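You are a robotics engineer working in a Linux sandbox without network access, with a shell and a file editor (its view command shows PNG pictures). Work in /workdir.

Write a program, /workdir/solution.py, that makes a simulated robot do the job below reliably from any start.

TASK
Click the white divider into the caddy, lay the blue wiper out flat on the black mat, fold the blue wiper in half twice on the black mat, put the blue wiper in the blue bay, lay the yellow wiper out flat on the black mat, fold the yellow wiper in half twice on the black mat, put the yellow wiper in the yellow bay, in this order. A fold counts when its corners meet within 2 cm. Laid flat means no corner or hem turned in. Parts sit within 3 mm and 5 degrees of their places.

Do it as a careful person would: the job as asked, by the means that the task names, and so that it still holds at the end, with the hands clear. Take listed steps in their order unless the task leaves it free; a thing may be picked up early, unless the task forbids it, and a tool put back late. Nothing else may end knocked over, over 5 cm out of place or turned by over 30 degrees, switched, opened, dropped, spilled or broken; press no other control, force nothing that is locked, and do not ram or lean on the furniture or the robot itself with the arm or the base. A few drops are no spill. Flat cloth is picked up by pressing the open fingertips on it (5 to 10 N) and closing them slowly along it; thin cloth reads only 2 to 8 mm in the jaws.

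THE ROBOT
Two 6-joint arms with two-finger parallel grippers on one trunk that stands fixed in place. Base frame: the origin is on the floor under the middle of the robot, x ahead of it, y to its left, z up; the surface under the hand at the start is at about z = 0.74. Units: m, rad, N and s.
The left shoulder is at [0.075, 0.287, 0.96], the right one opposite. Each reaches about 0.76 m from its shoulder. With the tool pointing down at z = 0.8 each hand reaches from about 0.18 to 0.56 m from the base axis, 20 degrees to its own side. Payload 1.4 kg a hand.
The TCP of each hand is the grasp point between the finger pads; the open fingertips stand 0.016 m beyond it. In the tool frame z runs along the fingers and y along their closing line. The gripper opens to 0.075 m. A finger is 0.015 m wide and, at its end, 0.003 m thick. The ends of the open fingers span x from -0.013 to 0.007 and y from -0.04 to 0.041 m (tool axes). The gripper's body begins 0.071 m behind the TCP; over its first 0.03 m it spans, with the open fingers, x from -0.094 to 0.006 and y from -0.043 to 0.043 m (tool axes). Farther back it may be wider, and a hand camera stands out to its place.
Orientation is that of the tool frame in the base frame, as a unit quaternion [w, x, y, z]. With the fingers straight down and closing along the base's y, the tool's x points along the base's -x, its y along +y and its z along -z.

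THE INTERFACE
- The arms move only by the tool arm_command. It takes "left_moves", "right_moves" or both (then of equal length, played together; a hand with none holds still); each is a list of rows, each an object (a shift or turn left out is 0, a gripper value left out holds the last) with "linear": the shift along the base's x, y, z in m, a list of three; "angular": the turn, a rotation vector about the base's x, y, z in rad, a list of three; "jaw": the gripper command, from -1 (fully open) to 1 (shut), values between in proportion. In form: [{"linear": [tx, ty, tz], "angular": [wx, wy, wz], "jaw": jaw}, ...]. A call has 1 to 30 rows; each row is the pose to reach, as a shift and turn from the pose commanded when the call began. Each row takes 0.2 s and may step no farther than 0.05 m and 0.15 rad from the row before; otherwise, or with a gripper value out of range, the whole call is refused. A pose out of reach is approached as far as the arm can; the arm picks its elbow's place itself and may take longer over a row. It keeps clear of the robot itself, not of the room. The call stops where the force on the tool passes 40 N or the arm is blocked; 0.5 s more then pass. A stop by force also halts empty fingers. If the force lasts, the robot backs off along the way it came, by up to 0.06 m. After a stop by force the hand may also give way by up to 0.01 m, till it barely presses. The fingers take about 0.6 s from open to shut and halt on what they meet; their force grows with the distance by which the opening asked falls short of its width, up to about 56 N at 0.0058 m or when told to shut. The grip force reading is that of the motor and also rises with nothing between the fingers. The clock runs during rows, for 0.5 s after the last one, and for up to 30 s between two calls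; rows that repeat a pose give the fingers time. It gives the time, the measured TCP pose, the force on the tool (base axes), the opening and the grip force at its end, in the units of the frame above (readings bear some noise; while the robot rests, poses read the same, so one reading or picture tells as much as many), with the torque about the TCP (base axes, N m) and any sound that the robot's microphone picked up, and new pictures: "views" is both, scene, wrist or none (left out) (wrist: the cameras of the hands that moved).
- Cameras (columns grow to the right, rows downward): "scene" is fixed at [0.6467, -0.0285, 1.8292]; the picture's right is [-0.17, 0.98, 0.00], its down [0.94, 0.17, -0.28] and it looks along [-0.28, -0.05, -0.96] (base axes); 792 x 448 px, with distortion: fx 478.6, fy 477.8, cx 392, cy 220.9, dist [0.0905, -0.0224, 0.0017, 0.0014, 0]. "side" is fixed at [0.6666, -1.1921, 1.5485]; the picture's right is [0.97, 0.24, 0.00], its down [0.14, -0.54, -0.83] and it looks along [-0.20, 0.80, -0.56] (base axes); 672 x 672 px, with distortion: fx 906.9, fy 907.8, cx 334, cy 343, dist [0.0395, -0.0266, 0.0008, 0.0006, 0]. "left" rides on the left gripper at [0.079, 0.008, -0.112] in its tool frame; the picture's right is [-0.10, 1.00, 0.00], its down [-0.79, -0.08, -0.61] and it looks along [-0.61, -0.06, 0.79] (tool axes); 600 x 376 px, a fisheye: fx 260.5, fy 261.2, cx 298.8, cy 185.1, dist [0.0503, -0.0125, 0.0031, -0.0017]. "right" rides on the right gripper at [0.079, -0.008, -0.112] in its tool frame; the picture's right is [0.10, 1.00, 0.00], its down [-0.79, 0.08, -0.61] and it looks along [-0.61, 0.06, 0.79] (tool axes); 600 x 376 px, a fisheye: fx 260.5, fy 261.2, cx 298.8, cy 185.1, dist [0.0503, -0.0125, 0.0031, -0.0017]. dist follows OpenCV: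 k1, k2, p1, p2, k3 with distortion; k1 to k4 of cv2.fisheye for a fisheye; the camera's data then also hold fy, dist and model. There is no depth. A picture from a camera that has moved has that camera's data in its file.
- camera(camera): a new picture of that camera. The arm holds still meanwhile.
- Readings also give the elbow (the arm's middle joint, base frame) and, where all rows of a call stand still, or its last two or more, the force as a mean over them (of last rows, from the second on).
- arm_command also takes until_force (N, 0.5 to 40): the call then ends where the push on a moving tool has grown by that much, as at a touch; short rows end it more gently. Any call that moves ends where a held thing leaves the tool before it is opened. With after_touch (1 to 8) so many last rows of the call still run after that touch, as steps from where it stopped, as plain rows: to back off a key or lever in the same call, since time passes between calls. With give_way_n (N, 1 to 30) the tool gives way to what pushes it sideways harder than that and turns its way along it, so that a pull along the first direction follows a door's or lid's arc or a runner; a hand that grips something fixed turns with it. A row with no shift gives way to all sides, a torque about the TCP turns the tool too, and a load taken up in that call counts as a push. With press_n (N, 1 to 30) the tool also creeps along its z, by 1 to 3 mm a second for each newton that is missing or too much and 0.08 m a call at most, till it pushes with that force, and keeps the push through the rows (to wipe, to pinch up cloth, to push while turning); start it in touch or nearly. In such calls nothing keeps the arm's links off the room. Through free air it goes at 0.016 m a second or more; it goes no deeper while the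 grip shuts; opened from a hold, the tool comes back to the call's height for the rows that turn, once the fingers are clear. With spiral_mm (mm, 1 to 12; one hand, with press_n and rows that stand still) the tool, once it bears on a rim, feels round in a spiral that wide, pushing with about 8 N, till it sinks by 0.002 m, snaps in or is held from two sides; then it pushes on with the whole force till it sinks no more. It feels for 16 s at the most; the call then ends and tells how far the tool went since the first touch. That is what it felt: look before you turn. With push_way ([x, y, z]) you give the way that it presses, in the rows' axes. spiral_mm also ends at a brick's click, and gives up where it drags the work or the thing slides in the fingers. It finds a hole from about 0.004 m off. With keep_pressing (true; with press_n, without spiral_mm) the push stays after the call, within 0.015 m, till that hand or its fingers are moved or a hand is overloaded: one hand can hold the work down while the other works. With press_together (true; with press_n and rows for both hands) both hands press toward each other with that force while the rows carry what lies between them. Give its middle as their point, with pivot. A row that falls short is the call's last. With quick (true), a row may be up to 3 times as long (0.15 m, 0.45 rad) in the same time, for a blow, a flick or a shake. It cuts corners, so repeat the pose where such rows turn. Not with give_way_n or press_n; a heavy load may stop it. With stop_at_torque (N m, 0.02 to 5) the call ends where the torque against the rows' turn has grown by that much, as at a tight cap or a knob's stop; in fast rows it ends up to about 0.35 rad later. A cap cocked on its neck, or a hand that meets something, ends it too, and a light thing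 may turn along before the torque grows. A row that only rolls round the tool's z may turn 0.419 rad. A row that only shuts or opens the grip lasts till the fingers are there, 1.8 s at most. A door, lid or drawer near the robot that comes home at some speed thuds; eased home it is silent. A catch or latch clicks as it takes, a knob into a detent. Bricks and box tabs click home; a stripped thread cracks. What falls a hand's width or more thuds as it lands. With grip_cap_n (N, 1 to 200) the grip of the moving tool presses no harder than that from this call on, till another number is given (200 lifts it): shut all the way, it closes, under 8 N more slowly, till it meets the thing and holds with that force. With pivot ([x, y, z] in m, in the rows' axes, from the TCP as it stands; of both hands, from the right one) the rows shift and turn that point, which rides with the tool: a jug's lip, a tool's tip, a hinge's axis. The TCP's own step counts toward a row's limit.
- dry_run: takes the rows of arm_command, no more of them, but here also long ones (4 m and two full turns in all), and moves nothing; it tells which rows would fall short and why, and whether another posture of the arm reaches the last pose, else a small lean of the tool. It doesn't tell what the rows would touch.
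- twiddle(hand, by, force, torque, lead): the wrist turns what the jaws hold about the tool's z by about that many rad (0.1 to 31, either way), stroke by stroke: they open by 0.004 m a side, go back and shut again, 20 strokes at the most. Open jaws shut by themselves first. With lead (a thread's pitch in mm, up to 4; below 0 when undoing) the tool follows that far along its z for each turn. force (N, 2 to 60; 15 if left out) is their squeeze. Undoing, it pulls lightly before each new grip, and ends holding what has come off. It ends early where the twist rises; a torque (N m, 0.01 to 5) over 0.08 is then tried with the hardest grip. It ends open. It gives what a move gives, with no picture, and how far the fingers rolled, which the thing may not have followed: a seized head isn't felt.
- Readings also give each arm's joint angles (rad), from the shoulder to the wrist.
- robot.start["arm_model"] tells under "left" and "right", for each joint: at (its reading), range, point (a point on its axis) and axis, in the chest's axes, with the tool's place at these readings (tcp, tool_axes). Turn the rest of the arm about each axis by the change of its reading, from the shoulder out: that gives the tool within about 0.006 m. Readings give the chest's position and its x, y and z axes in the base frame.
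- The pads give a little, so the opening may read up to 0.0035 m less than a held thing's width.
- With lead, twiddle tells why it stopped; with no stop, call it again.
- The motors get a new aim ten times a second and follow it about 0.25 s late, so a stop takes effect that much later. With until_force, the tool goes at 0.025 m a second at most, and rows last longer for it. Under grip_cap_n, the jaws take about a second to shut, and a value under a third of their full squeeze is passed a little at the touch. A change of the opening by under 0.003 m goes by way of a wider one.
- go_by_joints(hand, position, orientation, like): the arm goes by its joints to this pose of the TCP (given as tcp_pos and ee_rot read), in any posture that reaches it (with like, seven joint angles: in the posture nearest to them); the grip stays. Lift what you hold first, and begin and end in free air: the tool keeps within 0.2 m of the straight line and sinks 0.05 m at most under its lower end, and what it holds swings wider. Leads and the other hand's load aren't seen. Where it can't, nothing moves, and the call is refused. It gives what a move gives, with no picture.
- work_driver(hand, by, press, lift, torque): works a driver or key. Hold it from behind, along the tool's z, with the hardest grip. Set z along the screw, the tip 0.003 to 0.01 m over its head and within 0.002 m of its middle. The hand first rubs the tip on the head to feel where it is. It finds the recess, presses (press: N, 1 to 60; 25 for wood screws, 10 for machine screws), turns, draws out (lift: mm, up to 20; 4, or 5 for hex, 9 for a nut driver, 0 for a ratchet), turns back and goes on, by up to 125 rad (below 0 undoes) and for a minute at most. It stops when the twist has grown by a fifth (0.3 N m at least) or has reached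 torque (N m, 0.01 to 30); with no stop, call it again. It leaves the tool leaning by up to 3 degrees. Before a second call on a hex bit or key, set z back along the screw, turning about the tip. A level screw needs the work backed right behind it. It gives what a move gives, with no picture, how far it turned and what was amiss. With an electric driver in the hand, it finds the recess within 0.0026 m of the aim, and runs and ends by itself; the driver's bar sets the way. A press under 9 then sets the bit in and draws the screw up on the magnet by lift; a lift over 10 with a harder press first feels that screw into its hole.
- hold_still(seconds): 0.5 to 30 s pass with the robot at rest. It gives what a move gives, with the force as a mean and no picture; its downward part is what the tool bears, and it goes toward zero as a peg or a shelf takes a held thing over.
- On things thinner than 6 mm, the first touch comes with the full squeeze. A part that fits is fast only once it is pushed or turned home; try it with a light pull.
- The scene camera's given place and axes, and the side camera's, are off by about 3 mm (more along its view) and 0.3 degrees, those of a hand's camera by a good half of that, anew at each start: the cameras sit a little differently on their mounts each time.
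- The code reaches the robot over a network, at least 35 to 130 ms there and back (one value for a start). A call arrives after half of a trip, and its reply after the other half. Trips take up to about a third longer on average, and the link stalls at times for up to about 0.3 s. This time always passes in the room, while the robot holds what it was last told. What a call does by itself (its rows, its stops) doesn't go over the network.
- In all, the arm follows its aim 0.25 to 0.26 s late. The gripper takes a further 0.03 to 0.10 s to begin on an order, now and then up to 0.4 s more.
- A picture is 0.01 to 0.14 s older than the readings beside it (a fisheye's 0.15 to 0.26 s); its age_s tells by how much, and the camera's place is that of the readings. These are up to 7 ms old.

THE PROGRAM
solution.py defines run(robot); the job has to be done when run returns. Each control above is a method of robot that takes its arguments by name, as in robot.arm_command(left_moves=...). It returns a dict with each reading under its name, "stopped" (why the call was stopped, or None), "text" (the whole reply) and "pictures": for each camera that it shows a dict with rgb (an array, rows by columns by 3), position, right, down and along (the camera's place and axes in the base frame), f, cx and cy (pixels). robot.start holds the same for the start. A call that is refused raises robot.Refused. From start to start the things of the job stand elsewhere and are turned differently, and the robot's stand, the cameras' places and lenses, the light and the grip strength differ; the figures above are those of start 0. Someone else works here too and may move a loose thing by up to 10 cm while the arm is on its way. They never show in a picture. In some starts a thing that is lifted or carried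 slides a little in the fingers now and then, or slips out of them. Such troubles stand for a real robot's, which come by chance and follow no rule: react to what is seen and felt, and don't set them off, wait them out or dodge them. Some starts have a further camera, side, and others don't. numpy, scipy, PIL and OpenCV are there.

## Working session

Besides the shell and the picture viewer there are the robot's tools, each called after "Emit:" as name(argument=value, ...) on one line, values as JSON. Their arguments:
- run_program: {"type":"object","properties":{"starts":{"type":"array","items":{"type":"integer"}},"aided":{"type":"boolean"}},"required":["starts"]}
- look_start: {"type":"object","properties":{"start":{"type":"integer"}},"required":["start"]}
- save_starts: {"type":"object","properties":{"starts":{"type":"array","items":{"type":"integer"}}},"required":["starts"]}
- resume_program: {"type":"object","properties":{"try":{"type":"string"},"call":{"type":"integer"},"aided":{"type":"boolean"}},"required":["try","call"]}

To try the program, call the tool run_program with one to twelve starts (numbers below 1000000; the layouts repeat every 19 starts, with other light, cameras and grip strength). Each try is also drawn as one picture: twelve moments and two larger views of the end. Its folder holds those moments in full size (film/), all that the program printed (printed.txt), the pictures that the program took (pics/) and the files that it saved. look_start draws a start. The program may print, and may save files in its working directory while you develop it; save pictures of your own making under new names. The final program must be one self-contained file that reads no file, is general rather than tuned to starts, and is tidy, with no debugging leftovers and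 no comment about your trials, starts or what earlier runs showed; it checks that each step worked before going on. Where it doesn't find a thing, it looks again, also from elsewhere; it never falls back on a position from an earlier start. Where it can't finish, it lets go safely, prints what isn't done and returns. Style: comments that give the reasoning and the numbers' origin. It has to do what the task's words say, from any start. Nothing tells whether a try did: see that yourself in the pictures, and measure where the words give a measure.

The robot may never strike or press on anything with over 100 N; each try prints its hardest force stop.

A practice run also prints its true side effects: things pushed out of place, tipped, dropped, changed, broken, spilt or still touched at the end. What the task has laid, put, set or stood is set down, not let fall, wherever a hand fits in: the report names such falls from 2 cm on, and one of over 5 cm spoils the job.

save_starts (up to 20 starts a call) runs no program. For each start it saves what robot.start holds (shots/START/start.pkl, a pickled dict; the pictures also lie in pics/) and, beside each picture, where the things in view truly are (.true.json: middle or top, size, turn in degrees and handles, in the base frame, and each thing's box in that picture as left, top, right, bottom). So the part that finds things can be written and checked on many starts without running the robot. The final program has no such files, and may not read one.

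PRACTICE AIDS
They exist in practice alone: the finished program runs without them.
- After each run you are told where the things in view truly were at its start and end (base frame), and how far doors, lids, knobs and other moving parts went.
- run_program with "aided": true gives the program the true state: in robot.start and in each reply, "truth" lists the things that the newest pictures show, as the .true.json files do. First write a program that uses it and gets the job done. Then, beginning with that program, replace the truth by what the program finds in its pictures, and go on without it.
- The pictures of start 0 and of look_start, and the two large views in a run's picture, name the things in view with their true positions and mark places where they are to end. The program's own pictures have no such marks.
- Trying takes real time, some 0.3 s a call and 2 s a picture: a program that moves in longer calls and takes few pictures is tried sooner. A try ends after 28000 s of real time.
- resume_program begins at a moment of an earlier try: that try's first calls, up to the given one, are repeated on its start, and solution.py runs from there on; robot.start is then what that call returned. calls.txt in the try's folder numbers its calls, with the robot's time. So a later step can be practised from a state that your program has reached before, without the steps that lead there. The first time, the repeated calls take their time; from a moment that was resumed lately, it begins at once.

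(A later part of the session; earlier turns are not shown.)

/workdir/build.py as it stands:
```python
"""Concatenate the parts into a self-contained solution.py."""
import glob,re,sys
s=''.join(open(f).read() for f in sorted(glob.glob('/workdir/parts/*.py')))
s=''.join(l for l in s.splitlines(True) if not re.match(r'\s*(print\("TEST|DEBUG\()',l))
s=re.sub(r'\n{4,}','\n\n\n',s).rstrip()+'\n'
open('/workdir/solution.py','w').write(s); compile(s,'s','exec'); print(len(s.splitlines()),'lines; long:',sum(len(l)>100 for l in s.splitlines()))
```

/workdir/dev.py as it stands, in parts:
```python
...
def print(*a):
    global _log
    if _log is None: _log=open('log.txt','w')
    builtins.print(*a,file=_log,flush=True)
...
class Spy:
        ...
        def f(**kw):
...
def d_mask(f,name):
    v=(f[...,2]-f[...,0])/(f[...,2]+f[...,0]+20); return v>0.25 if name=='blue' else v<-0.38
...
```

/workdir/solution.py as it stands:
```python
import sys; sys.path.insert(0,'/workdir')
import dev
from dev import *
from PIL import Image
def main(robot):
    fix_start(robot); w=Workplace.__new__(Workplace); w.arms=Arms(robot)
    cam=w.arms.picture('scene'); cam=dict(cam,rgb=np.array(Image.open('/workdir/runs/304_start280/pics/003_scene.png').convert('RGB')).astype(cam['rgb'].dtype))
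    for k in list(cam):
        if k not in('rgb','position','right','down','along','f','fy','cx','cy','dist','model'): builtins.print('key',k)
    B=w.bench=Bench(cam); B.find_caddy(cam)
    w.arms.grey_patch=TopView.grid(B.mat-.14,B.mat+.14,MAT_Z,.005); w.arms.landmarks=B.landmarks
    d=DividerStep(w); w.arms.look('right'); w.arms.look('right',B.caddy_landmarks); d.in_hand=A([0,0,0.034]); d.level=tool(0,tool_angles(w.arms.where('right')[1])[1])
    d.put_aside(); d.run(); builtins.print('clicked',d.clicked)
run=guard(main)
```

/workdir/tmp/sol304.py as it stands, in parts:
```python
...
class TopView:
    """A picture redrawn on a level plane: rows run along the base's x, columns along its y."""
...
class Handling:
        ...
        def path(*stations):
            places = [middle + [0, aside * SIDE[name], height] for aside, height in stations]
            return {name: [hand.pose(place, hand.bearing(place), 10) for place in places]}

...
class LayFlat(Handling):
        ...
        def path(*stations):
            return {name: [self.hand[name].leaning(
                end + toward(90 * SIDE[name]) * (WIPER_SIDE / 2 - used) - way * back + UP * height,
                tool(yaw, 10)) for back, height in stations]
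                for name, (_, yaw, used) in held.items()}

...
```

View /workdir/tmp/a.png

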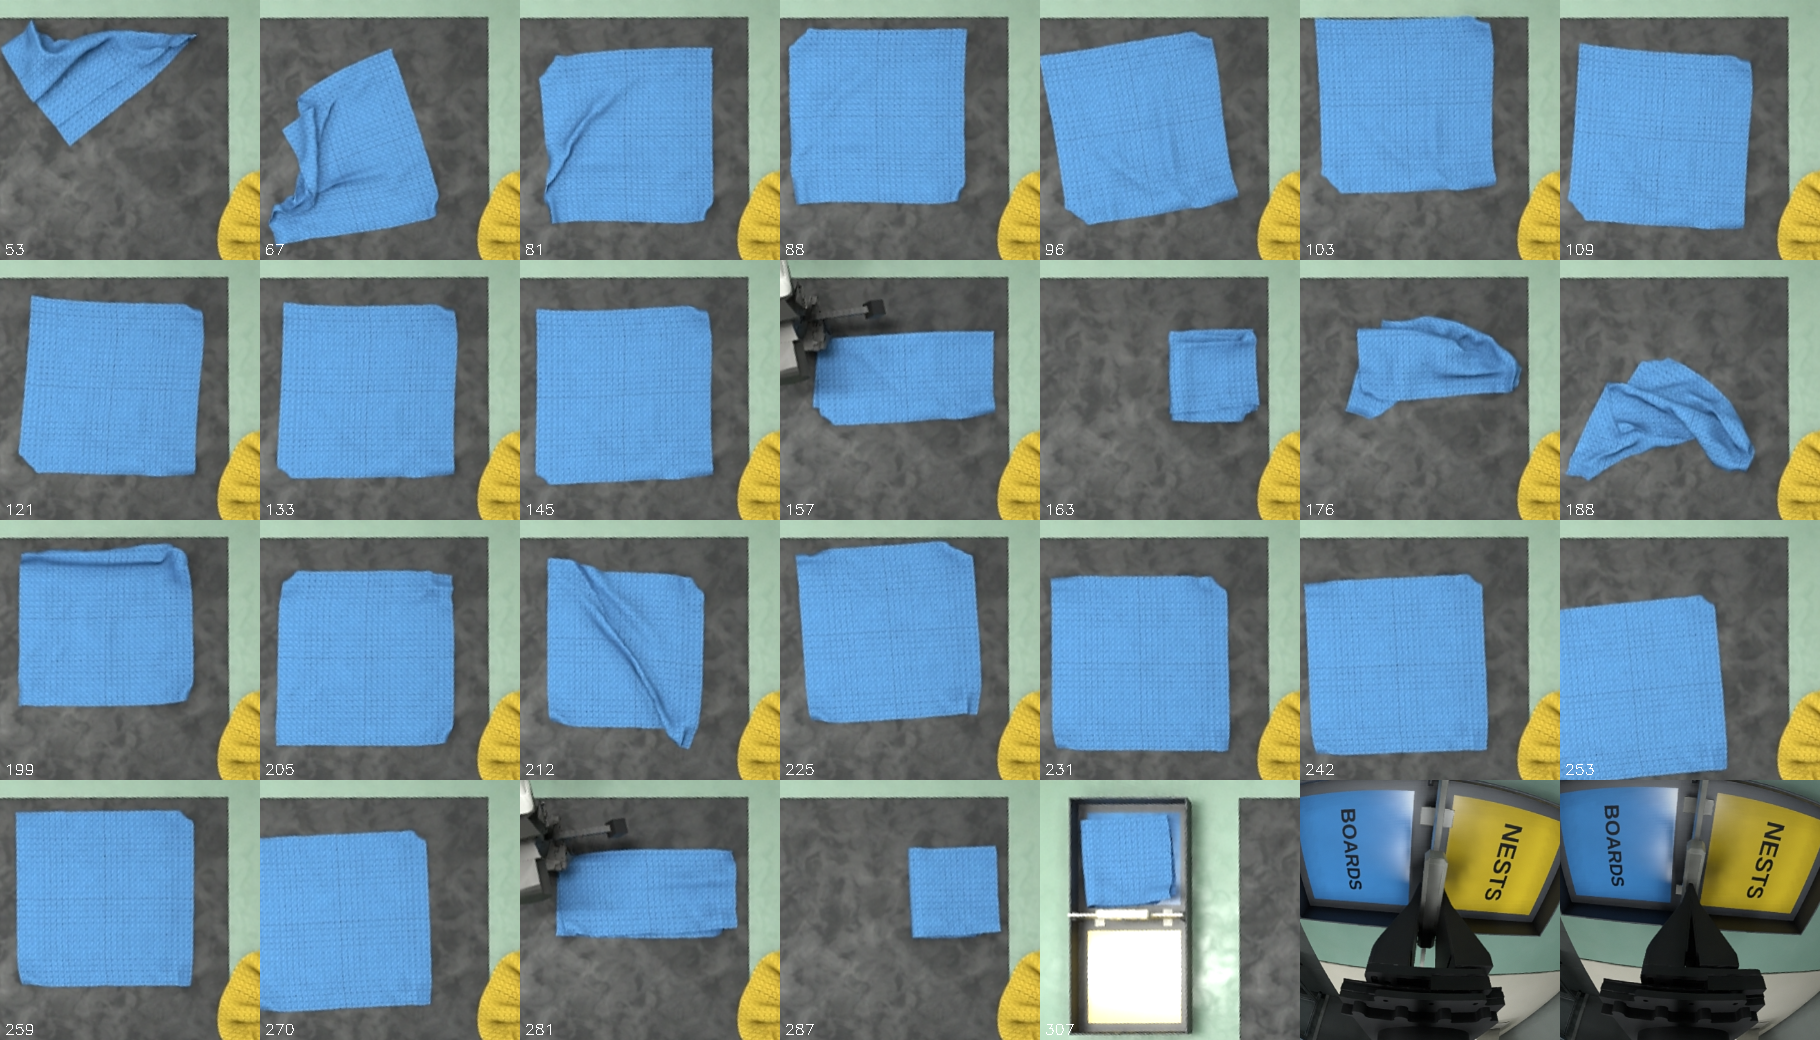

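```bash
cd /workdir; cut -c1-170 runs/306_start280/log.txt
```

```text
TEST frame 1.38
   look r [-1.1 -1.4  0.8] [-4.9 -5.   2.2] change [-1.1 -1.4  0.8] [-4.9 -5.   2.2] sd 0.3
   look r [-1.1 -1.4  0.9] [-4.9 -4.9  2.2] change [-0. -0.  0.] [0.1 0.2 0.1] sd 0.3
#3 main/put_aside/rise/glide t56(+7.2) | r [0.4538, -0.359, 0.8672] F[0.7, 0.3, -0.8] gap 13.4 g53
#4 main/put_aside/glide t62(+5.4) | r [0.3843, -0.0492, 0.818] F[0.4, -0.6, 0.3] gap 13.4 g53
#5 main/put_aside/stay t65(+3.6) | r [0.3842, -0.0494, 0.7944] F[-0.25, 0.0, 2.3] gap 13.4 g53
#6 main/put_aside/let_go t68(+2.3) | r [0.3834, -0.0502, 0.7939] F[1.09, 0.71, -0.09] gap 40.2 g0
#7 ut_aside/let_go/rise/glide t69(+1.8) | r [0.3832, -0.0511, 0.8344] F[-0.41, -0.2, -0.87] gap 40.2 g0
#8 overview/park/travel/glide t74(+5.2) | r [0.1157, -0.566, 0.9475] F[-0.08, 0.3, -0.74] gap 40.2 g0
TEST frame 1.38
TEST bar [ 0.382 -0.049  0.801] 0.0 1.132386326789856
#10 main/locate/travel/glide t89(+14.4) | r [0.3809, -0.0435, 0.8707] F[-2.49, -1.74, -0.47] gap 36.2 g0
   look r [-0.5 -2.3  1. ] [-1.6  2.   0.1] change [-0.8 -0.7  0.2] [-1.7  5.6 -2.3] sd 0.5
TEST plate [-0.2  0.2  0. ] 0.0 0.8351940512657166
#11 main/locate/travel/glide t92(+3.2) | r [0.38, -0.0517, 0.8326] F[-0.22, 0.22, 0.73] gap 36.2 g0
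   look r [-0.6 -2.4  1.1] [-2.1  2.  -0.1] change [-0.1 -0.1  0.1] [-0.7  0.2 -0.2] sd 0.4
TEST plate [ 0.1916 -1.1599  0.    ] -1.0 0.8260385990142822
#12 main/pick_up/glide t94(+2.4) | r [0.3824, -0.0525, 0.7933] F[-0.4, 0.8, 0.6] gap 36.2 g0
#13 main/pick_up/stay t96(+1.9) | r [0.3823, -0.052, 0.7921] F[1.74, 0.77, 1.21] gap 13.4 g53
   look r [-0.6 -2.4  1. ] [-1.6  1.2 -0.1] change [-0.  -0.  -0.1] [ 0.4 -0.7 -0.2] sd 1.1
TEST plate [ 0.2 -1.8  0. ] -1.0 0.8278176188468933
#14 main/pick_up/glide t99(+2.6) | r [0.3827, -0.052, 0.8441] F[-0.13, 0.21, -1.47] gap 13.4 g53
   look r [-0.6 -2.4  1. ] [-1.5  1.4 -0.4] change [-0. -0. -0.] [ 0.2  0.1 -0.3] sd 0.4
TEST plate [-0.2 -0.2  0. ] -1.0730965685876204 0.6838980913162231
#15 main/seat/glide t104(+5.0) | r [0.454, -0.357, 0.8416] F[-2.29, 0.28, -0.36] gap 13.4 g53
   look r [-1.1 -1.4  0.9] [-4.6 -4.4  2.7] change [ 0.1 -0.   0. ] [0.1 0.2 0.7] sd 0.4
TEST plate [ 0.0401 -0.5897  0.    ] -91.11526302777283 0.45664480328559875
#16 main/seat/glide t106(+2.1) | r [0.4535, -0.3563, 0.8376] F[-1.78, 0.19, 0.34] gap 13.4 g53
   look r [-1.1 -1.4  0.8] [-4.6 -4.6  2.7] change [ 0.  0. -0.] [-0.  -0.2  0.1] sd 0.4
TEST plate [ 0.4401 -0.5916  0.    ] -90.99909112662607 0.380128413438797
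#17 main/seat/press_home/stay t109(+2.7) | r [0.4521, -0.3559, 0.8258] F[-0.43, -0.11, 0.94] gap 13.4 g53
#18 main/seat/press_home/stay t114(+5.0) | r [0.4512, -0.3573, 0.7964] F[-1.42, -1.23, 6.05] gap 13.4 g52
      >> the right tool went since the first touch: [-0.0002, -0.0012, -0.0016]
      >> heard: snap
      >> stopped in row 10 (right hand): it sank and bears again, or is held from two sides; the commanded pose is now the measured one
#19 main/seat/press_home/stay t116(+2.1) | r [0.4506, -0.3573, 0.7942] F[-1.13, -0.77, 18.33] gap 13.4 g53
TEST depth 0.003636842479050939  snap 
#20 main/let_go t118(+2.0) | r [0.4502, -0.3574, 0.7871] F[-1.46, 0.38, 2.7] gap 40.2 g0
#21 main/let_go/rise/glide t120(+1.8) | r [0.4508, -0.357, 0.8202] F[-0.24, -0.2, -0.97] gap 40.2 g0
```

```bash
cd /workdir; python3 build.py; cp solution.py tmp/sol307.py; grep -n "TEST\|DEBUG\|open(\|truth" solution.py; sed -n 1,30p solution.py; cat parts/[123]0_*.py | grep -n '#\|"""' | cut -c1-130; for d in runs/304_start*; do stat -c '%y %n' $d/film.png | cut -c12-19,36-; done
```

```text
1954 lines; long: 0
"""Click the divider into the caddy; then lay out, fold and put away the blue and yellow wiper.

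The scene camera finds the things while both arms are parked. Before a hand touches anything, its
own camera locates it against the bench and confirms that the thing is still there. Each step is a
loop of looking and doing what is still needed, so a slip or a moved thing only costs a round.
"""

import itertools
import re

import cv2
import numpy as np
from scipy.ndimage import binary_fill_holes, gaussian_filter1d, maximum_filter1d
from scipy.spatial.transform import Rotation

# ----------------------------------------------------------------------------------------------
# Geometry and cameras. Lengths are in m; headings and tilts are in degrees.
# ----------------------------------------------------------------------------------------------

TABLE_Z = 0.74  # from the robot's description
UP = np.array([0.0, 0.0, 1.0])
norm = np.linalg.norm


class Trouble(Exception):
    """A step could not be done."""


def need(result, otherwise):
    """Pass a result on, or end the step where there is none."""
9:# ----------------------------------------------------------------------------------------------
10:# Geometry and cameras. Lengths are in m; headings and tilts are in degrees.
11:# ----------------------------------------------------------------------------------------------
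13:TABLE_Z = 0.74  # from the robot's description
19:    """A step could not be done."""
23:    """Pass a result on, or end the step where there is none."""
62:    """Corners, anticlockwise, of a level rectangle whose length lies along the heading."""
68:    """How far each point lies inside a convex anticlockwise polygon (below 0: outside)."""
76:    """Pixels of points in the base frame, by OpenCV's two lens models."""
101:    """The camera turned by the rotation vector error[:3] about pivot and shifted by error[3:]."""
108:    """A picture redrawn on a level plane: rows run along the base's x, columns along its y."""
125:        """Base-frame points of OpenCV (column, row) cells."""
133:# ----------------------------------------------------------------------------------------------
134:# Straight edges as landmarks. The hand is truly some degrees and millimetres from where it is
135:# read, so its camera is located by the borders of the mat, the table top and the bay labels.
136:# ----------------------------------------------------------------------------------------------
138:# The bright side of an edge: the table round a dark thing, a label, or the table at its own rim.
143:    """Where the table top shows. Ratios of channels stay the same in shade, but pale in glare."""
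145:    green = log[..., 1] - (log[..., 0] + log[..., 2]) / 2  # table about 0.2, grey things 0
151:    """Where something is strongly blue or yellow."""
156:    """Rows of (point, direction to the bright side, kind) round an anticlockwise polygon."""
167:    """Brightness, is table green, is strongly coloured, is not hidden."""
174:    """Seek each edge point up to reach pixels across its edge: indices, pixels, normals."""
188:    k = 7  # the two sides are read 3.5 pixels from the edge, outside the lens's blur
193:    label = (light[..., 2] > 0.5) | (light[..., 0] > 200)  # coloured, or bleached by glare
206:    """Robustly fit x so that model(x), a camera and edges, matches, in an ever narrower search.
210:    """
233:# ----------------------------------------------------------------------------------------------
234:# The arms. A pose is (place of the fingertips, orientation of the tool).
235:# ----------------------------------------------------------------------------------------------
239:TIP = np.array([-0.003, 0.0, 0.016])  # middle of the fingers' ends, from the TCP, in tool axes
242:# Link lengths and joint ranges, read off robot.start["arm_model"].
245:MOST_TWIST = 104  # the wrist rolls by 118 degrees either way; leaning the tool uses up the rest
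246:# The hand's camera hangs under a tool that leans outward: at this tilt it clears the table by 2 cm.
248:CLEAR_OF_TRUNK = 0.215  # the least x for the middle of a hand's camera
249:TRAVEL_Z = TABLE_Z + 0.075  # the divider and a crumpled wiper stand up to 66 mm high
253:    """Fingers down and closing across the heading yaw.
256:    """
261:    """The orientation with the wrist swung toward the heading way."""
266:    """The yaw, tilt and roll from which tool() makes this orientation."""
272:    """Whether two grippers keep clear, each taken as 6 cm balls round body, camera and wrist."""
279:    """One arm's reach, and what its camera has shown about the error of its readings."""
281:    # The error (rotation vector, shift) is taken as offsets of the six joints, plus the scene
282:    # camera's own offset, plus a part that changes over a hand's width, plus the gears' play.
294:        """Inverse kinematics: least room to a joint's end (rad), the joints' axes and places."""
309:        # The elbow reads 0.24 rad when straight; it is kept 0.3 rad short of that singularity.
320:        """The least tilt with which the fingertips reach a place, or None."""
322:            return None  # farther across, the forearm would meet the trunk
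338:        """The pose with its fingertips leant outward just as far as the reach needs."""
356:        """The expected error of the readings at a pose (Gaussian process regression)."""
361:        # The play stays as last seen so long as the hand has hardly moved.
373:        """From a read pose to the true one (sign 1), or back (sign -1)."""
379:    """Moves the hands to true poses and gives pictures with true camera places."""
406:        """How hard the hand bears on what is under it."""
410:        """Play each hand's rows of (fingertips, orientation, opening), given as they are read.
413:        """
415:            options["push_way"] = [0, 0, -1]  # along leaning fingers it would skid
435:            # Cloth that only settles in the jaws stops a call too; the caller checks its grip.
440:            if stirred and all(rows.values()):  # the arm was behind its rows when it stopped
452:            # A row lasts 0.2 s and may turn 0.15 rad.
463:        """Move hands together through true poses: ways holds a pose or a list for each hand."""
468:        """The same for poses as they are read; rest rows at the end let the arm catch up."""
471:            rest = max(rest, 3)  # the arm and the picture are each a quarter of a second late
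475:        """Go to poses in arcs round the shoulders, high enough to pass over everything."""
492:        """Let the robot find its own way to a pose, where a straight one has failed."""
502:        """Hold the pose for one row for each opening in gaps (None leaves the fingers be)."""
507:        """Lift straight up, leaning the tool only where the reach needs it."""
515:        """In free air the arm rests where it is told: this sheds what pressing left unknown."""
519:        """The picture that came with the last move, or a new one, without its colour cast."""
534:        """A picture of the hand's camera at its true place; the hand learns from it."""
540:            # The table's rim is known to 2 mm only. Taken as exact, the narrow strip between it
541:            # and the mat would set the scale, and put the hand's height off by a centimetre.
546:        # Unseen, the hand may be 6 degrees (30 pixels) off; later, a degree or two.
554:            # Neighbouring edge points err alike, so they count half.
564:    """The pixels of a hand's camera that lie inside its image circle and beside the gripper."""
566:    # Hulls, in tool axes, that just cover a finger and the gripper's body in the picture.
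00:00:00 runs/304_start276/film.png
00:00:00 runs/304_start277/film.png
00:00:00 runs/304_start278/film.png
00:00:00 runs/304_start279/film.png
00:00:00 runs/304_start280/film.png
00:00:00 runs/304_start281/film.png
00:00:00 runs/304_start282/film.png
00:00:00 runs/304_start283/film.png
00:00:00 runs/304_start284/film.png
00:00:00 runs/304_start285/film.png
```

Emit:
run_program(starts=[286,287,288,289,290,291,292,293,294,295])

```text
start 286: the program ran to its end; ended at 1202 s after 374 calls; force stops 0; side effects: none; picture: runs/307_start286/film.png
truly, at the start (base frame, m): white divider middle [0.438, -0.227, 0.771], turned 1.0 degrees; blue wiper middle [0.395, 0.321, 0.76], its own corners [[0.341, 0.409, 0.741], [0.361, 0.308, 0.741], [0.394, 0.225, 0.741], [0.461, 0.392, 0.743]], 31% lying open; black mat top [0.52, 0.01, 0.743], turned -90.0 degrees; blue bay top [0.406, -0.36, 0.744], turned -90.0 degrees; yellow wiper middle [0.654, 0.312, 0.756], its own corners [[0.636, 0.361, 0.741], [0.703, 0.306, 0.741], [0.707, 0.198, 0.75], [0.52, 0.35, 0.741]], 36% lying open; yellow bay top [0.594, -0.36, 0.744], turned -90.0 degrees; wiper caddy middle [0.5, -0.36, 0.758], turned -90.0 degrees
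truly, at the end (base frame, m): white divider middle [0.499, -0.361, 0.775], turned -90.0 degrees; blue wiper middle [0.407, -0.369, 0.748], its own corners [[0.462, -0.298, 0.767], [0.47, -0.298, 0.745], [0.468, -0.297, 0.752], [0.464, -0.295, 0.753]], 26% lying open; black mat top [0.52, 0.01, 0.743], turned -90.0 degrees; blue bay top [0.405, -0.361, 0.744], turned -90.0 degrees; yellow wiper middle [0.593, -0.354, 0.749], its own corners [[0.644, -0.271, 0.754], [0.636, -0.271, 0.756], [0.667, -0.294, 0.759], [0.644, -0.274, 0.749]], 27% lying open; yellow bay top [0.593, -0.361, 0.744], turned -90.0 degrees
Done: click the divider in
Laying the blue wiper flat: it is not in the fingers; trying again.
A corner of the blue wiper stays bent.
Folding the blue wiper: the corners of the first fold do not meet; starting over.
Done: lay out and fold the blue wiper
Done: put the blue wiper in its bay
Done: lay out and fold the yellow wiper
Done: put the yellow wiper in its bay

start 287: the program ran to its end; ended at 602 s after 189 calls; force stops 0; side effects: none; picture: runs/307_start287/film.png
truly, at the start (base frame, m): white divider middle [0.424, -0.333, 0.771], turned 2.0 degrees; blue wiper middle [0.321, 0.248, 0.762], its own corners [[0.276, 0.338, 0.741], [0.282, 0.236, 0.741], [0.331, 0.142, 0.741], [0.39, 0.315, 0.743]], 30% lying open; black mat top [0.47, -0.09, 0.743], turned -90.0 degrees; blue bay top [0.356, -0.46, 0.744], turned -90.0 degrees; yellow wiper middle [0.576, 0.195, 0.758], its own corners [[0.566, 0.26, 0.741], [0.625, 0.181, 0.741], [0.621, 0.081, 0.744], [0.458, 0.233, 0.741]], 33% lying open; yellow bay top [0.544, -0.46, 0.744], turned -90.0 degrees; wiper caddy middle [0.45, -0.46, 0.758], turned -90.0 degrees
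truly, at the end (base frame, m): white divider middle [0.45, -0.46, 0.775], turned -90.0 degrees; blue wiper middle [0.353, -0.459, 0.748], its own corners [[0.412, -0.387, 0.762], [0.408, -0.385, 0.76], [0.411, -0.383, 0.755], [0.405, -0.387, 0.753]], 26% lying open; black mat top [0.47, -0.09, 0.743], turned -90.0 degrees; blue bay top [0.356, -0.46, 0.744], turned -90.0 degrees; yellow wiper middle [0.546, -0.454, 0.748], its own corners [[0.612, -0.377, 0.75], [0.6, -0.389, 0.758], [0.602, -0.387, 0.766], [0.613, -0.391, 0.746]], 26% lying open; yellow bay top [0.544, -0.46, 0.744], turned -90.0 degrees; wiper caddy middle [0.45, -0.46, 0.758], turned -90.0 degrees; folded blue t-shirt middle [0.452, 0.801, 0.769], turned -89.0 degrees
Done: click the divider in
Done: lay out and fold the blue wiper
Done: put the blue wiper in its bay
Done: lay out and fold the yellow wiper
Done: put the yellow wiper in its bay

start 288: the program ran to its end; ended at 706 s after 210 calls; force stops 0; side effects: none; picture: runs/307_start288/film.png
truly, at the start (base frame, m): white divider middle [0.37, -0.37, 0.771], turned 0.0 degrees; blue wiper middle [0.247, 0.204, 0.76], its own corners [[0.194, 0.272, 0.741], [0.202, 0.175, 0.741], [0.285, 0.087, 0.741], [0.32, 0.271, 0.743]], 30% lying open; black mat top [0.42, -0.14, 0.743], turned -90.0 degrees; blue bay top [0.306, -0.51, 0.744], turned -90.0 degrees; yellow wiper middle [0.544, 0.17, 0.757], its own corners [[0.505, 0.233, 0.741], [0.6, 0.185, 0.741], [0.614, 0.068, 0.748], [0.411, 0.177, 0.741]], 36% lying open; yellow bay top [0.494, -0.51, 0.744], turned -90.0 degrees; wiper caddy middle [0.4, -0.51, 0.758], turned -90.0 degrees
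truly, at the end (base frame, m): white divider middle [0.401, -0.509, 0.775], turned -90.0 degrees; blue wiper middle [0.311, -0.517, 0.748], its own corners [[0.372, -0.456, 0.77], [0.374, -0.449, 0.761], [0.372, -0.442, 0.752], [0.371, -0.446, 0.745]], 26% lying open; black mat top [0.42, -0.14, 0.743], turned -90.0 degrees; blue bay top [0.307, -0.509, 0.744], turned -90.0 degrees; yellow wiper middle [0.508, -0.526, 0.748], its own corners [[0.581, -0.462, 0.749], [0.58, -0.467, 0.753], [0.583, -0.466, 0.755], [0.58, -0.467, 0.747]], 26% lying open; yellow bay top [0.495, -0.509, 0.744], turned -90.0 degrees; wiper caddy middle [0.401, -0.509, 0.758], turned -90.0 degrees; folded blue t-shirt middle [0.402, 0.751, 0.769], turned -89.0 degrees; folded blue t-shirt middle [0.41, 0.742, 0.749], turned -91.0 degrees
Divider: it has slid in the fingers; starting over.
Done: click the divider in
Laying the blue wiper flat: it has been moved; trying again.
Laying the blue wiper flat: a hand could not get there; trying again.
Done: lay out and fold the blue wiper
Done: put the blue wiper in its bay
Done: lay out and fold the yellow wiper
Done: put the yellow wiper in its bay

start 289: the program ran to its end; ended at 706 s after 224 calls; force stops 0; side effects: none; picture: runs/307_start289/film.png
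truly, at the start (base frame, m): white divider middle [0.428, -0.382, 0.771], turned -3.0 degrees; blue wiper middle [0.319, 0.212, 0.76], its own corners [[0.259, 0.302, 0.741], [0.279, 0.21, 0.741], [0.308, 0.121, 0.741], [0.396, 0.278, 0.743]], 29% lying open; black mat top [0.47, -0.14, 0.743], turned -90.0 degrees; blue bay top [0.356, -0.51, 0.744], turned -90.0 degrees; yellow wiper middle [0.588, 0.162, 0.758], its own corners [[0.612, 0.222, 0.743], [0.636, 0.136, 0.741], [0.6, 0.046, 0.745], [0.488, 0.24, 0.741]], 32% lying open; yellow bay top [0.544, -0.51, 0.744], turned -90.0 degrees; wiper caddy middle [0.45, -0.51, 0.758], turned -90.0 degrees
truly, at the end (base frame, m): white divider middle [0.45, -0.51, 0.775], turned -90.0 degrees; blue wiper middle [0.362, -0.521, 0.748], its own corners [[0.43, -0.456, 0.759], [0.428, -0.456, 0.757], [0.423, -0.447, 0.746], [0.424, -0.449, 0.745]], 27% lying open; black mat top [0.47, -0.14, 0.743], turned -90.0 degrees; blue bay top [0.356, -0.51, 0.744], turned -90.0 degrees; yellow wiper middle [0.557, -0.52, 0.748], its own corners [[0.631, -0.457, 0.746], [0.631, -0.463, 0.749], [0.629, -0.464, 0.755], [0.629, -0.464, 0.745]], 26% lying open; yellow bay top [0.544, -0.51, 0.744], turned -90.0 degrees; wiper caddy middle [0.45, -0.51, 0.758], turned -90.0 degrees; folded blue t-shirt middle [0.452, 0.751, 0.769], turned -89.0 degrees; folded blue t-shirt middle [0.46, 0.742, 0.749], turned -91.0 degrees
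Done: click the divider in
Laying the blue wiper flat: it is not in the fingers; trying again.
Done: lay out and fold the blue wiper
Done: put the blue wiper in its bay
Laying the yellow wiper flat: a hand could not go on; trying again.
Laying the yellow wiper flat: a hand could not go on; trying again.
Laying the yellow wiper flat: a hand could not go on; trying again.
Done: lay out and fold the yellow wiper
Done: put the yellow wiper in its bay

start 290: the program ran to its end; ended at 1083 s after 335 calls; force stops 0; side effects: none; picture: runs/307_start290/film.png
truly, at the start (base frame, m): white divider middle [0.347, -0.28, 0.771], turned 1.0 degrees; blue wiper middle [0.259, 0.297, 0.759], its own corners [[0.196, 0.389, 0.741], [0.236, 0.291, 0.741], [0.297, 0.195, 0.741], [0.31, 0.388, 0.743]], 31% lying open; black mat top [0.42, -0.04, 0.743], turned -90.0 degrees; blue bay top [0.306, -0.41, 0.744], turned -90.0 degrees; yellow wiper middle [0.544, 0.201, 0.758], its own corners [[0.528, 0.255, 0.746], [0.593, 0.209, 0.741], [0.62, 0.108, 0.745], [0.427, 0.216, 0.741]], 33% lying open; yellow bay top [0.494, -0.41, 0.744], turned -90.0 degrees; wiper caddy middle [0.4, -0.41, 0.758], turned -90.0 degrees
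truly, at the end (base frame, m): white divider middle [0.4, -0.41, 0.775], turned -90.0 degrees; blue wiper middle [0.313, -0.42, 0.749], its own corners [[0.369, -0.341, 0.761], [0.381, -0.362, 0.756], [0.385, -0.366, 0.756], [0.37, -0.342, 0.758]], 27% lying open; black mat top [0.42, -0.04, 0.743], turned -90.0 degrees; blue bay top [0.306, -0.41, 0.744], turned -90.0 degrees; yellow wiper middle [0.498, -0.411, 0.748], its own corners [[0.562, -0.345, 0.764], [0.559, -0.339, 0.745], [0.557, -0.338, 0.748], [0.536, -0.363, 0.758]], 26% lying open; yellow bay top [0.494, -0.41, 0.744], turned -90.0 degrees; wiper caddy middle [0.4, -0.41, 0.758], turned -90.0 degrees; folded blue t-shirt middle [0.402, 0.851, 0.769], turned -89.0 degrees; folded blue t-shirt middle [0.41, 0.842, 0.749], turned -91.0 degrees
Done: click the divider in
Folding the blue wiper: its corners do not meet; starting over.
Done: lay out and fold the blue wiper
Done: put the blue wiper in its bay
Done: lay out and fold the yellow wiper
Done: put the yellow wiper in its bay

start 291: the program ran to its end; ended at 552 s after 168 calls; force stops 0; side effects: none; picture: runs/307_start291/film.png
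truly, at the start (base frame, m): white divider middle [0.374, -0.18, 0.771], turned 0.0 degrees; blue wiper middle [0.258, 0.406, 0.758], its own corners [[0.194, 0.498, 0.741], [0.236, 0.398, 0.741], [0.264, 0.302, 0.741], [0.332, 0.482, 0.743]], 32% lying open; black mat top [0.42, 0.06, 0.743], turned -90.0 degrees; blue bay top [0.306, -0.31, 0.744], turned -90.0 degrees; yellow wiper middle [0.522, 0.423, 0.757], its own corners [[0.493, 0.494, 0.741], [0.582, 0.436, 0.741], [0.597, 0.344, 0.741], [0.404, 0.427, 0.741]], 34% lying open; yellow bay top [0.494, -0.31, 0.744], turned -90.0 degrees; wiper caddy middle [0.4, -0.31, 0.758], turned -90.0 degrees
truly, at the end (base frame, m): white divider middle [0.4, -0.31, 0.775], turned -90.0 degrees; blue wiper middle [0.307, -0.315, 0.75], its own corners [[0.374, -0.257, 0.759], [0.369, -0.255, 0.758], [0.376, -0.251, 0.746], [0.364, -0.245, 0.754]], 25% lying open; black mat top [0.42, 0.06, 0.743], turned -90.0 degrees; blue bay top [0.306, -0.31, 0.744], turned -90.0 degrees; yellow wiper middle [0.504, -0.321, 0.748], its own corners [[0.569, -0.247, 0.748], [0.561, -0.248, 0.753], [0.564, -0.25, 0.756], [0.568, -0.251, 0.746]], 27% lying open; yellow bay top [0.494, -0.31, 0.744], turned -90.0 degrees; wiper caddy middle [0.4, -0.31, 0.758], turned -90.0 degrees
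Done: click the divider in
Done: lay out and fold the blue wiper
Done: put the blue wiper in its bay
Done: lay out and fold the yellow wiper
Done: put the yellow wiper in its bay

start 292: the program ran to its end; ended at 758 s after 233 calls; force stops 0; side effects: none; picture: runs/307_start292/film.png
truly, at the start (base frame, m): white divider middle [0.396, -0.275, 0.771], turned 0.0 degrees; blue wiper middle [0.325, 0.29, 0.763], its own corners [[0.246, 0.356, 0.741], [0.298, 0.286, 0.741], [0.316, 0.213, 0.741], [0.419, 0.348, 0.744]], 26% lying open; black mat top [0.47, -0.04, 0.743], turned -90.0 degrees; blue bay top [0.356, -0.41, 0.744], turned -90.0 degrees; yellow wiper middle [0.635, 0.287, 0.757], its own corners [[0.626, 0.358, 0.741], [0.681, 0.268, 0.741], [0.664, 0.173, 0.745], [0.512, 0.341, 0.741]], 35% lying open; yellow bay top [0.544, -0.41, 0.744], turned -90.0 degrees; wiper caddy middle [0.45, -0.41, 0.758], turned -90.0 degrees
truly, at the end (base frame, m): white divider middle [0.45, -0.41, 0.775], turned -90.0 degrees; blue wiper middle [0.362, -0.421, 0.748], its own corners [[0.425, -0.351, 0.758], [0.422, -0.348, 0.757], [0.424, -0.348, 0.748], [0.426, -0.353, 0.746]], 26% lying open; black mat top [0.47, -0.04, 0.743], turned -90.0 degrees; blue bay top [0.356, -0.41, 0.744], turned -90.0 degrees; yellow wiper middle [0.556, -0.421, 0.748], its own corners [[0.631, -0.358, 0.749], [0.624, -0.355, 0.749], [0.625, -0.36, 0.759], [0.628, -0.363, 0.746]], 27% lying open; yellow bay top [0.544, -0.41, 0.744], turned -90.0 degrees; wiper caddy middle [0.45, -0.41, 0.758], turned -90.0 degrees
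Done: click the divider in
Done: lay out and fold the blue wiper
Done: put the blue wiper in its bay
Laying the yellow wiper flat: it is not in the fingers; trying again.
Done: lay out and fold the yellow wiper
Done: put the yellow wiper in its bay

start 293: the program ran to its end; ended at 569 s after 176 calls; force stops 0; side effects: none; picture: runs/307_start293/film.png
truly, at the start (base frame, m): white divider middle [0.345, -0.264, 0.771], turned 7.0 degrees; blue wiper middle [0.308, 0.305, 0.761], its own corners [[0.249, 0.395, 0.741], [0.286, 0.303, 0.741], [0.305, 0.217, 0.741], [0.375, 0.382, 0.743]], 28% lying open; black mat top [0.47, -0.04, 0.743], turned -90.0 degrees; blue bay top [0.356, -0.41, 0.744], turned -90.0 degrees; yellow wiper middle [0.604, 0.276, 0.757], its own corners [[0.594, 0.358, 0.741], [0.662, 0.286, 0.741], [0.656, 0.169, 0.743], [0.496, 0.314, 0.741]], 33% lying open; yellow bay top [0.544, -0.41, 0.744], turned -90.0 degrees; wiper caddy middle [0.45, -0.41, 0.758], turned -90.0 degrees
truly, at the end (base frame, m): white divider middle [0.45, -0.41, 0.775], turned -90.0 degrees; blue wiper middle [0.362, -0.423, 0.748], its own corners [[0.427, -0.359, 0.761], [0.425, -0.354, 0.76], [0.428, -0.356, 0.759], [0.419, -0.367, 0.751]], 27% lying open; black mat top [0.47, -0.04, 0.743], turned -90.0 degrees; blue bay top [0.356, -0.41, 0.744], turned -90.0 degrees; yellow wiper middle [0.559, -0.425, 0.748], its own corners [[0.63, -0.361, 0.749], [0.629, -0.36, 0.75], [0.63, -0.364, 0.752], [0.628, -0.366, 0.747]], 26% lying open; yellow bay top [0.544, -0.41, 0.744], turned -90.0 degrees; wiper caddy middle [0.45, -0.41, 0.758], turned -90.0 degrees
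Done: click the divider in
Done: lay out and fold the blue wiper
Done: put the blue wiper in its bay
Laying the yellow wiper flat: it is not in the fingers; trying again.
Done: lay out and fold the yellow wiper
Done: put the yellow wiper in its bay

start 294: the program ran to its end; ended at 595 s after 181 calls; force stops 0; side effects: none; picture: runs/307_start294/film.png
truly, at the start (base frame, m): white divider middle [0.377, -0.279, 0.771], turned -4.0 degrees; blue wiper middle [0.295, 0.271, 0.76], its own corners [[0.241, 0.359, 0.741], [0.261, 0.258, 0.741], [0.294, 0.175, 0.741], [0.361, 0.342, 0.743]], 31% lying open; black mat top [0.42, -0.04, 0.743], turned -90.0 degrees; blue bay top [0.306, -0.41, 0.744], turned -90.0 degrees; yellow wiper middle [0.573, 0.25, 0.757], its own corners [[0.564, 0.323, 0.741], [0.629, 0.239, 0.741], [0.614, 0.137, 0.744], [0.459, 0.299, 0.741]], 35% lying open; yellow bay top [0.494, -0.41, 0.744], turned -90.0 degrees; wiper caddy middle [0.4, -0.41, 0.758], turned -90.0 degrees
truly, at the end (base frame, m): white divider middle [0.4, -0.41, 0.775], turned -90.0 degrees; blue wiper middle [0.309, -0.414, 0.748], its own corners [[0.369, -0.343, 0.759], [0.368, -0.343, 0.755], [0.369, -0.34, 0.751], [0.371, -0.342, 0.75]], 26% lying open; black mat top [0.42, -0.04, 0.743], turned -90.0 degrees; blue bay top [0.306, -0.41, 0.744], turned -90.0 degrees; yellow wiper middle [0.508, -0.42, 0.748], its own corners [[0.576, -0.351, 0.749], [0.573, -0.354, 0.755], [0.575, -0.356, 0.755], [0.577, -0.355, 0.746]], 26% lying open; yellow bay top [0.494, -0.41, 0.744], turned -90.0 degrees; wiper caddy middle [0.4, -0.41, 0.758], turned -90.0 degrees; folded blue t-shirt middle [0.402, 0.851, 0.769], turned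 -89.0 degrees; folded blue t-shirt middle [0.41, 0.842, 0.749], turned -91.0 degrees
Done: click the divider in
Done: lay out and fold the blue wiper
Done: put the blue wiper in its bay
Laying the yellow wiper flat: it is not in the fingers; trying again.
Done: lay out and fold the yellow wiper
Done: put the yellow wiper in its bay

start 295: the program ran to its end; ended at 593 s after 181 calls; force stops 0; side effects: none; picture: runs/307_start295/film.png
truly, at the start (base frame, m): white divider middle [0.292, -0.375, 0.771], turned -179.0 degrees; blue wiper middle [0.279, 0.178, 0.761], its own corners [[0.22, 0.261, 0.741], [0.244, 0.174, 0.741], [0.274, 0.081, 0.741], [0.348, 0.257, 0.743]], 31% lying open; black mat top [0.42, -0.14, 0.743], turned -90.0 degrees; blue bay top [0.306, -0.51, 0.744], turned -90.0 degrees; yellow wiper middle [0.552, 0.156, 0.757], its own corners [[0.547, 0.228, 0.741], [0.605, 0.148, 0.741], [0.592, 0.043, 0.744], [0.429, 0.215, 0.741]], 36% lying open; yellow bay top [0.494, -0.51, 0.744], turned -90.0 degrees; wiper caddy middle [0.4, -0.51, 0.758], turned -90.0 degrees
truly, at the end (base frame, m): white divider middle [0.4, -0.51, 0.775], turned 90.0 degrees; blue wiper middle [0.311, -0.524, 0.748], its own corners [[0.376, -0.455, 0.752], [0.374, -0.451, 0.752], [0.372, -0.451, 0.745], [0.36, -0.466, 0.747]], 26% lying open; black mat top [0.42, -0.14, 0.743], turned -90.0 degrees; blue bay top [0.306, -0.51, 0.744], turned -90.0 degrees; yellow wiper middle [0.502, -0.518, 0.748], its own corners [[0.575, -0.452, 0.747], [0.573, -0.457, 0.749], [0.574, -0.457, 0.752], [0.573, -0.458, 0.745]], 26% lying open; yellow bay top [0.494, -0.51, 0.744], turned -90.0 degrees; wiper caddy middle [0.4, -0.51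, 0.758], turned -90.0 degrees; folded blue t-shirt middle [0.402, 0.751, 0.769], turned -89.0 degrees; folded blue t-shirt middle [0.41, 0.742, 0.749], turned -91.0 degrees
Done: click the divider in
Done: lay out and fold the blue wiper
Done: put the blue wiper in its bay
Done: lay out and fold the yellow wiper
Done: put the yellow wiper in its bay
```

```bash
cd /workdir; cmp solution.py tmp/sol307.py && echo same; python3 - <<'E'
import numpy as np,itertools
D={286:([[0.462,-0.298,0.767],[0.47,-0.298,0.745],[0.468,-0.297,0.752],[0.464,-0.295,0.753]],[[0.644,-0.271,0.754],[0.636,-0.271,0.756],[0.667,-0.294,0.759],[0.644,-0.274,0.749]]),
287:([[0.412,-0.387,0.762],[0.408,-0.385,0.76],[0.411,-0.383,0.755],[0.405,-0.387,0.753]],[[0.612,-0.377,0.75],[0.6,-0.389,0.758],[0.602,-0.387,0.766],[0.613,-0.391,0.746]]),
288:([[0.372,-0.456,0.77],[0.374,-0.449,0.761],[0.372,-0.442,0.752],[0.371,-0.446,0.745]],[[0.581,-0.462,0.749],[0.58,-0.467,0.753],[0.583,-0.466,0.755],[0.58,-0.467,0.747]]),
289:([[0.43,-0.456,0.759],[0.428,-0.456,0.757],[0.423,-0.447,0.746],[0.424,-0.449,0.745]],[[0.631,-0.457,0.746],[0.631,-0.463,0.749],[0.629,-0.464,0.755],[0.629,-0.464,0.745]]),
290:([[0.369,-0.341,0.761],[0.381,-0.362,0.756],[0.385,-0.366,0.756],[0.37,-0.342,0.758]],[[0.562,-0.345,0.764],[0.559,-0.339,0.745],[0.557,-0.338,0.748],[0.536,-0.363,0.758]]),
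291:([[0.374,-0.257,0.759],[0.369,-0.255,0.758],[0.376,-0.251,0.746],[0.364,-0.245,0.754]],[[0.569,-0.247,0.748],[0.561,-0.248,0.753],[0.564,-0.25,0.756],[0.568,-0.251,0.746]]),
292:([[0.425,-0.351,0.758],[0.422,-0.348,0.757],[0.424,-0.348,0.748],[0.426,-0.353,0.746]],[[0.631,-0.358,0.749],[0.624,-0.355,0.749],[0.625,-0.36,0.759],[0.628,-0.363,0.746]]),
293:([[0.427,-0.359,0.761],[0.425,-0.354,0.76],[0.428,-0.356,0.759],[0.419,-0.367,0.751]],[[0.63,-0.361,0.749],[0.629,-0.36,0.75],[0.63,-0.364,0.752],[0.628,-0.366,0.747]]),
294:([[0.369,-0.343,0.759],[0.368,-0.343,0.755],[0.369,-0.34,0.751],[0.371,-0.342,0.75]],[[0.576,-0.351,0.749],[0.573,-0.354,0.755],[0.575,-0.356,0.755],[0.577,-0.355,0.746]]),
295:([[0.376,-0.455,0.752],[0.374,-0.451,0.752],[0.372,-0.451,0.745],[0.36,-0.466,0.747]],[[0.575,-0.452,0.747],[0.573,-0.457,0.749],[0.574,-0.457,0.752],[0.573,-0.458,0.745]])}
for s,cs in D.items():
    print(s,[[round(max(np.linalg.norm((np.array(a)-b)[:k]) for a,b in itertools.combinations(c,2))*1e3,1) for k in (3,2)] for c in cs])
import cv2,json,sys,glob,re
sys.path.insert(0,'/workdir')
import dev
from dev import TopView
def load(f):
    c=json.load(open(f[:-3]+'json')); c={k:(np.array(v) if isinstance(v,list) else v) for k,v in c.items()}
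    c['rgb']=cv2.imread(f)[...,::-1].astype(np.float32); c['clear']=np.ones(c['rgb'].shape[:2],bool); return c
def tv(c,m,r,l):
    m=np.array(m); v=TopView(c,m-r,m+r,0.746,2*r/190); im=cv2.resize(np.clip(v.rgb*1.1,0,255).astype(np.uint8),(190,190)); cv2.putText(im,l,(4,184),0,0.45,(255,255,255),1); return im
rows=[]
for s in D:
    fs=sorted(glob.glob(f'runs/307_start{s}/pics/*_scene.png')); cams=[load(f) for f in fs]; row=[]
    for col in ('blue','yellow'):
        sh=[]
        for c in cams:
            v=TopView(c,np.array([0.22,-0.23,0]),np.array([0.66,0.18,0]),0.746,0.005); sh.append(dev.d_mask(v.rgb,col).sum()*0.005**2/0.285**2)
        k=max([i for i,x in enumerate(sh) if x>0.85],default=0)
        row+=[tv(cams[k],[0.44,-0.04,0],0.2,f'{s} flat'),tv(cams[min(k+3,len(cams)-1)],[0.42,0.04,0],0.12,f'{s} fold')]
    rows.append(np.hstack(row))
cv2.imwrite('tmp/a.png',np.hstack([np.vstack(rows[:5]),np.vstack(rows[5:])])[...,::-1])
E
```

```text
same
286 [[np.float64(23.4), np.float64(8.0)], [np.float64(38.7), np.float64(38.6)]]
287 [[np.float64(11.4), np.float64(7.2)], [np.float64(23.2), np.float64(17.0)]]
288 [[np.float64(26.9), np.float64(14.0)], [np.float64(8.6), np.float64(5.1)]]
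289 [[np.float64(17.3), np.float64(11.4)], [np.float64(11.6), np.float64(7.3)]]
290 [[np.float64(30.1), np.float64(29.7)], [np.float64(35.7), np.float64(33.2)]]
291 [[np.float64(16.4), np.float64(15.6)], [np.float64(10.8), np.float64(8.1)]]
292 [[np.float64(12.7), np.float64(6.4)], [np.float64(13.7), np.float64(8.9)]]
293 [[np.float64(16.9), np.float64(14.3)], [np.float64(6.8), np.float64(6.1)]]
294 [[np.float64(9.3), np.float64(3.2)], [np.float64(9.9), np.float64(5.1)]]
295 [[np.float64(21.1), np.float64(20.5)], [np.float64(7.1), np.float64(6.3)]]
```

View /workdir/tmp/a.png

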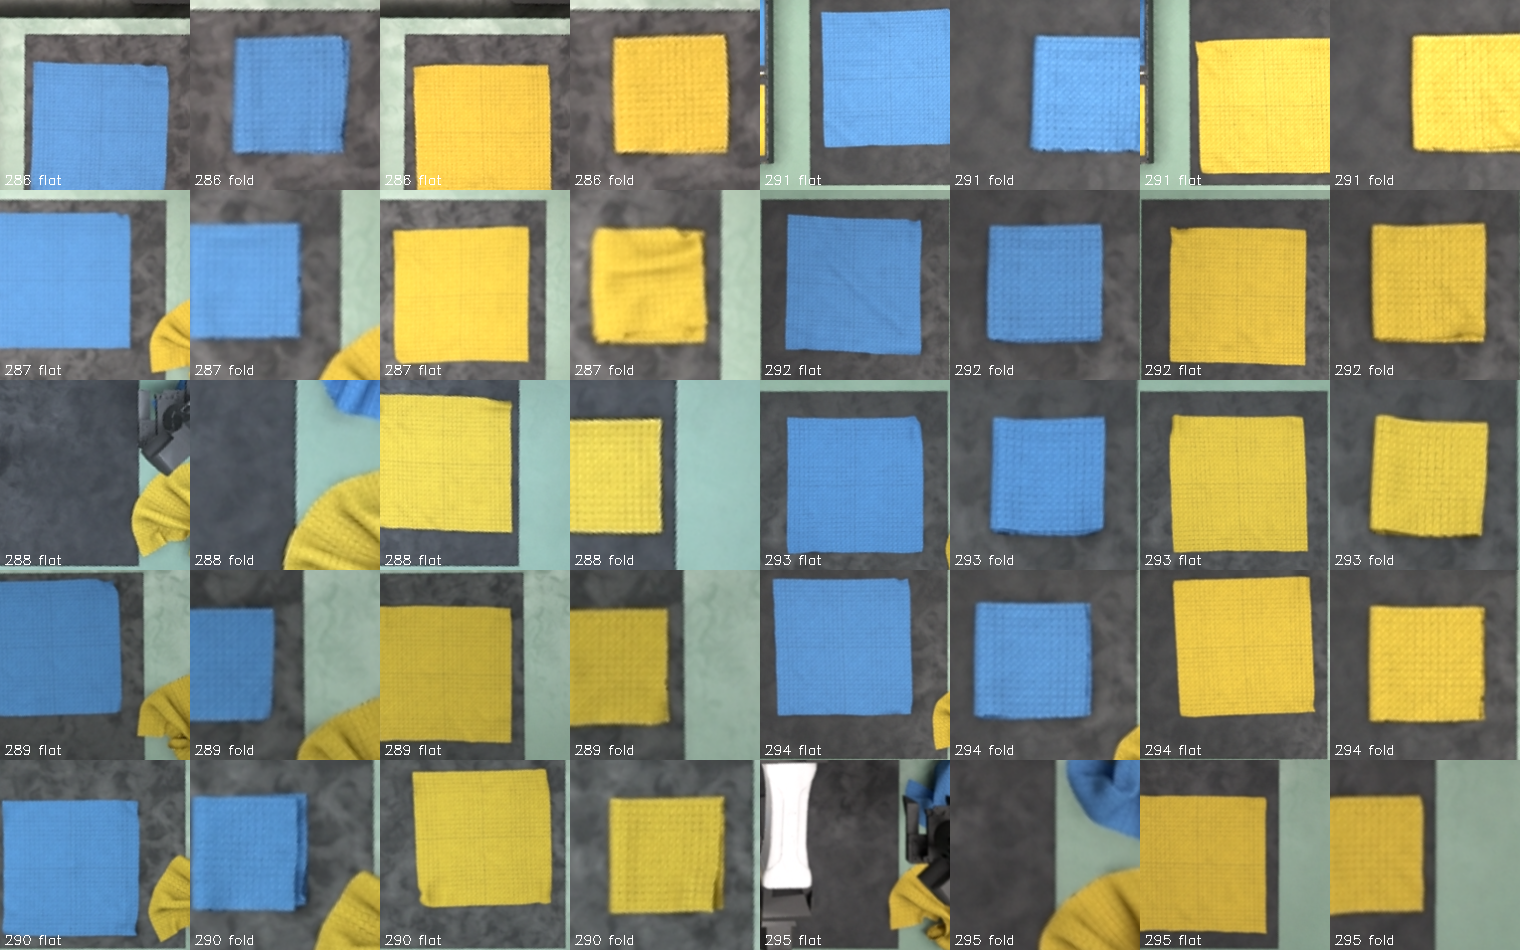

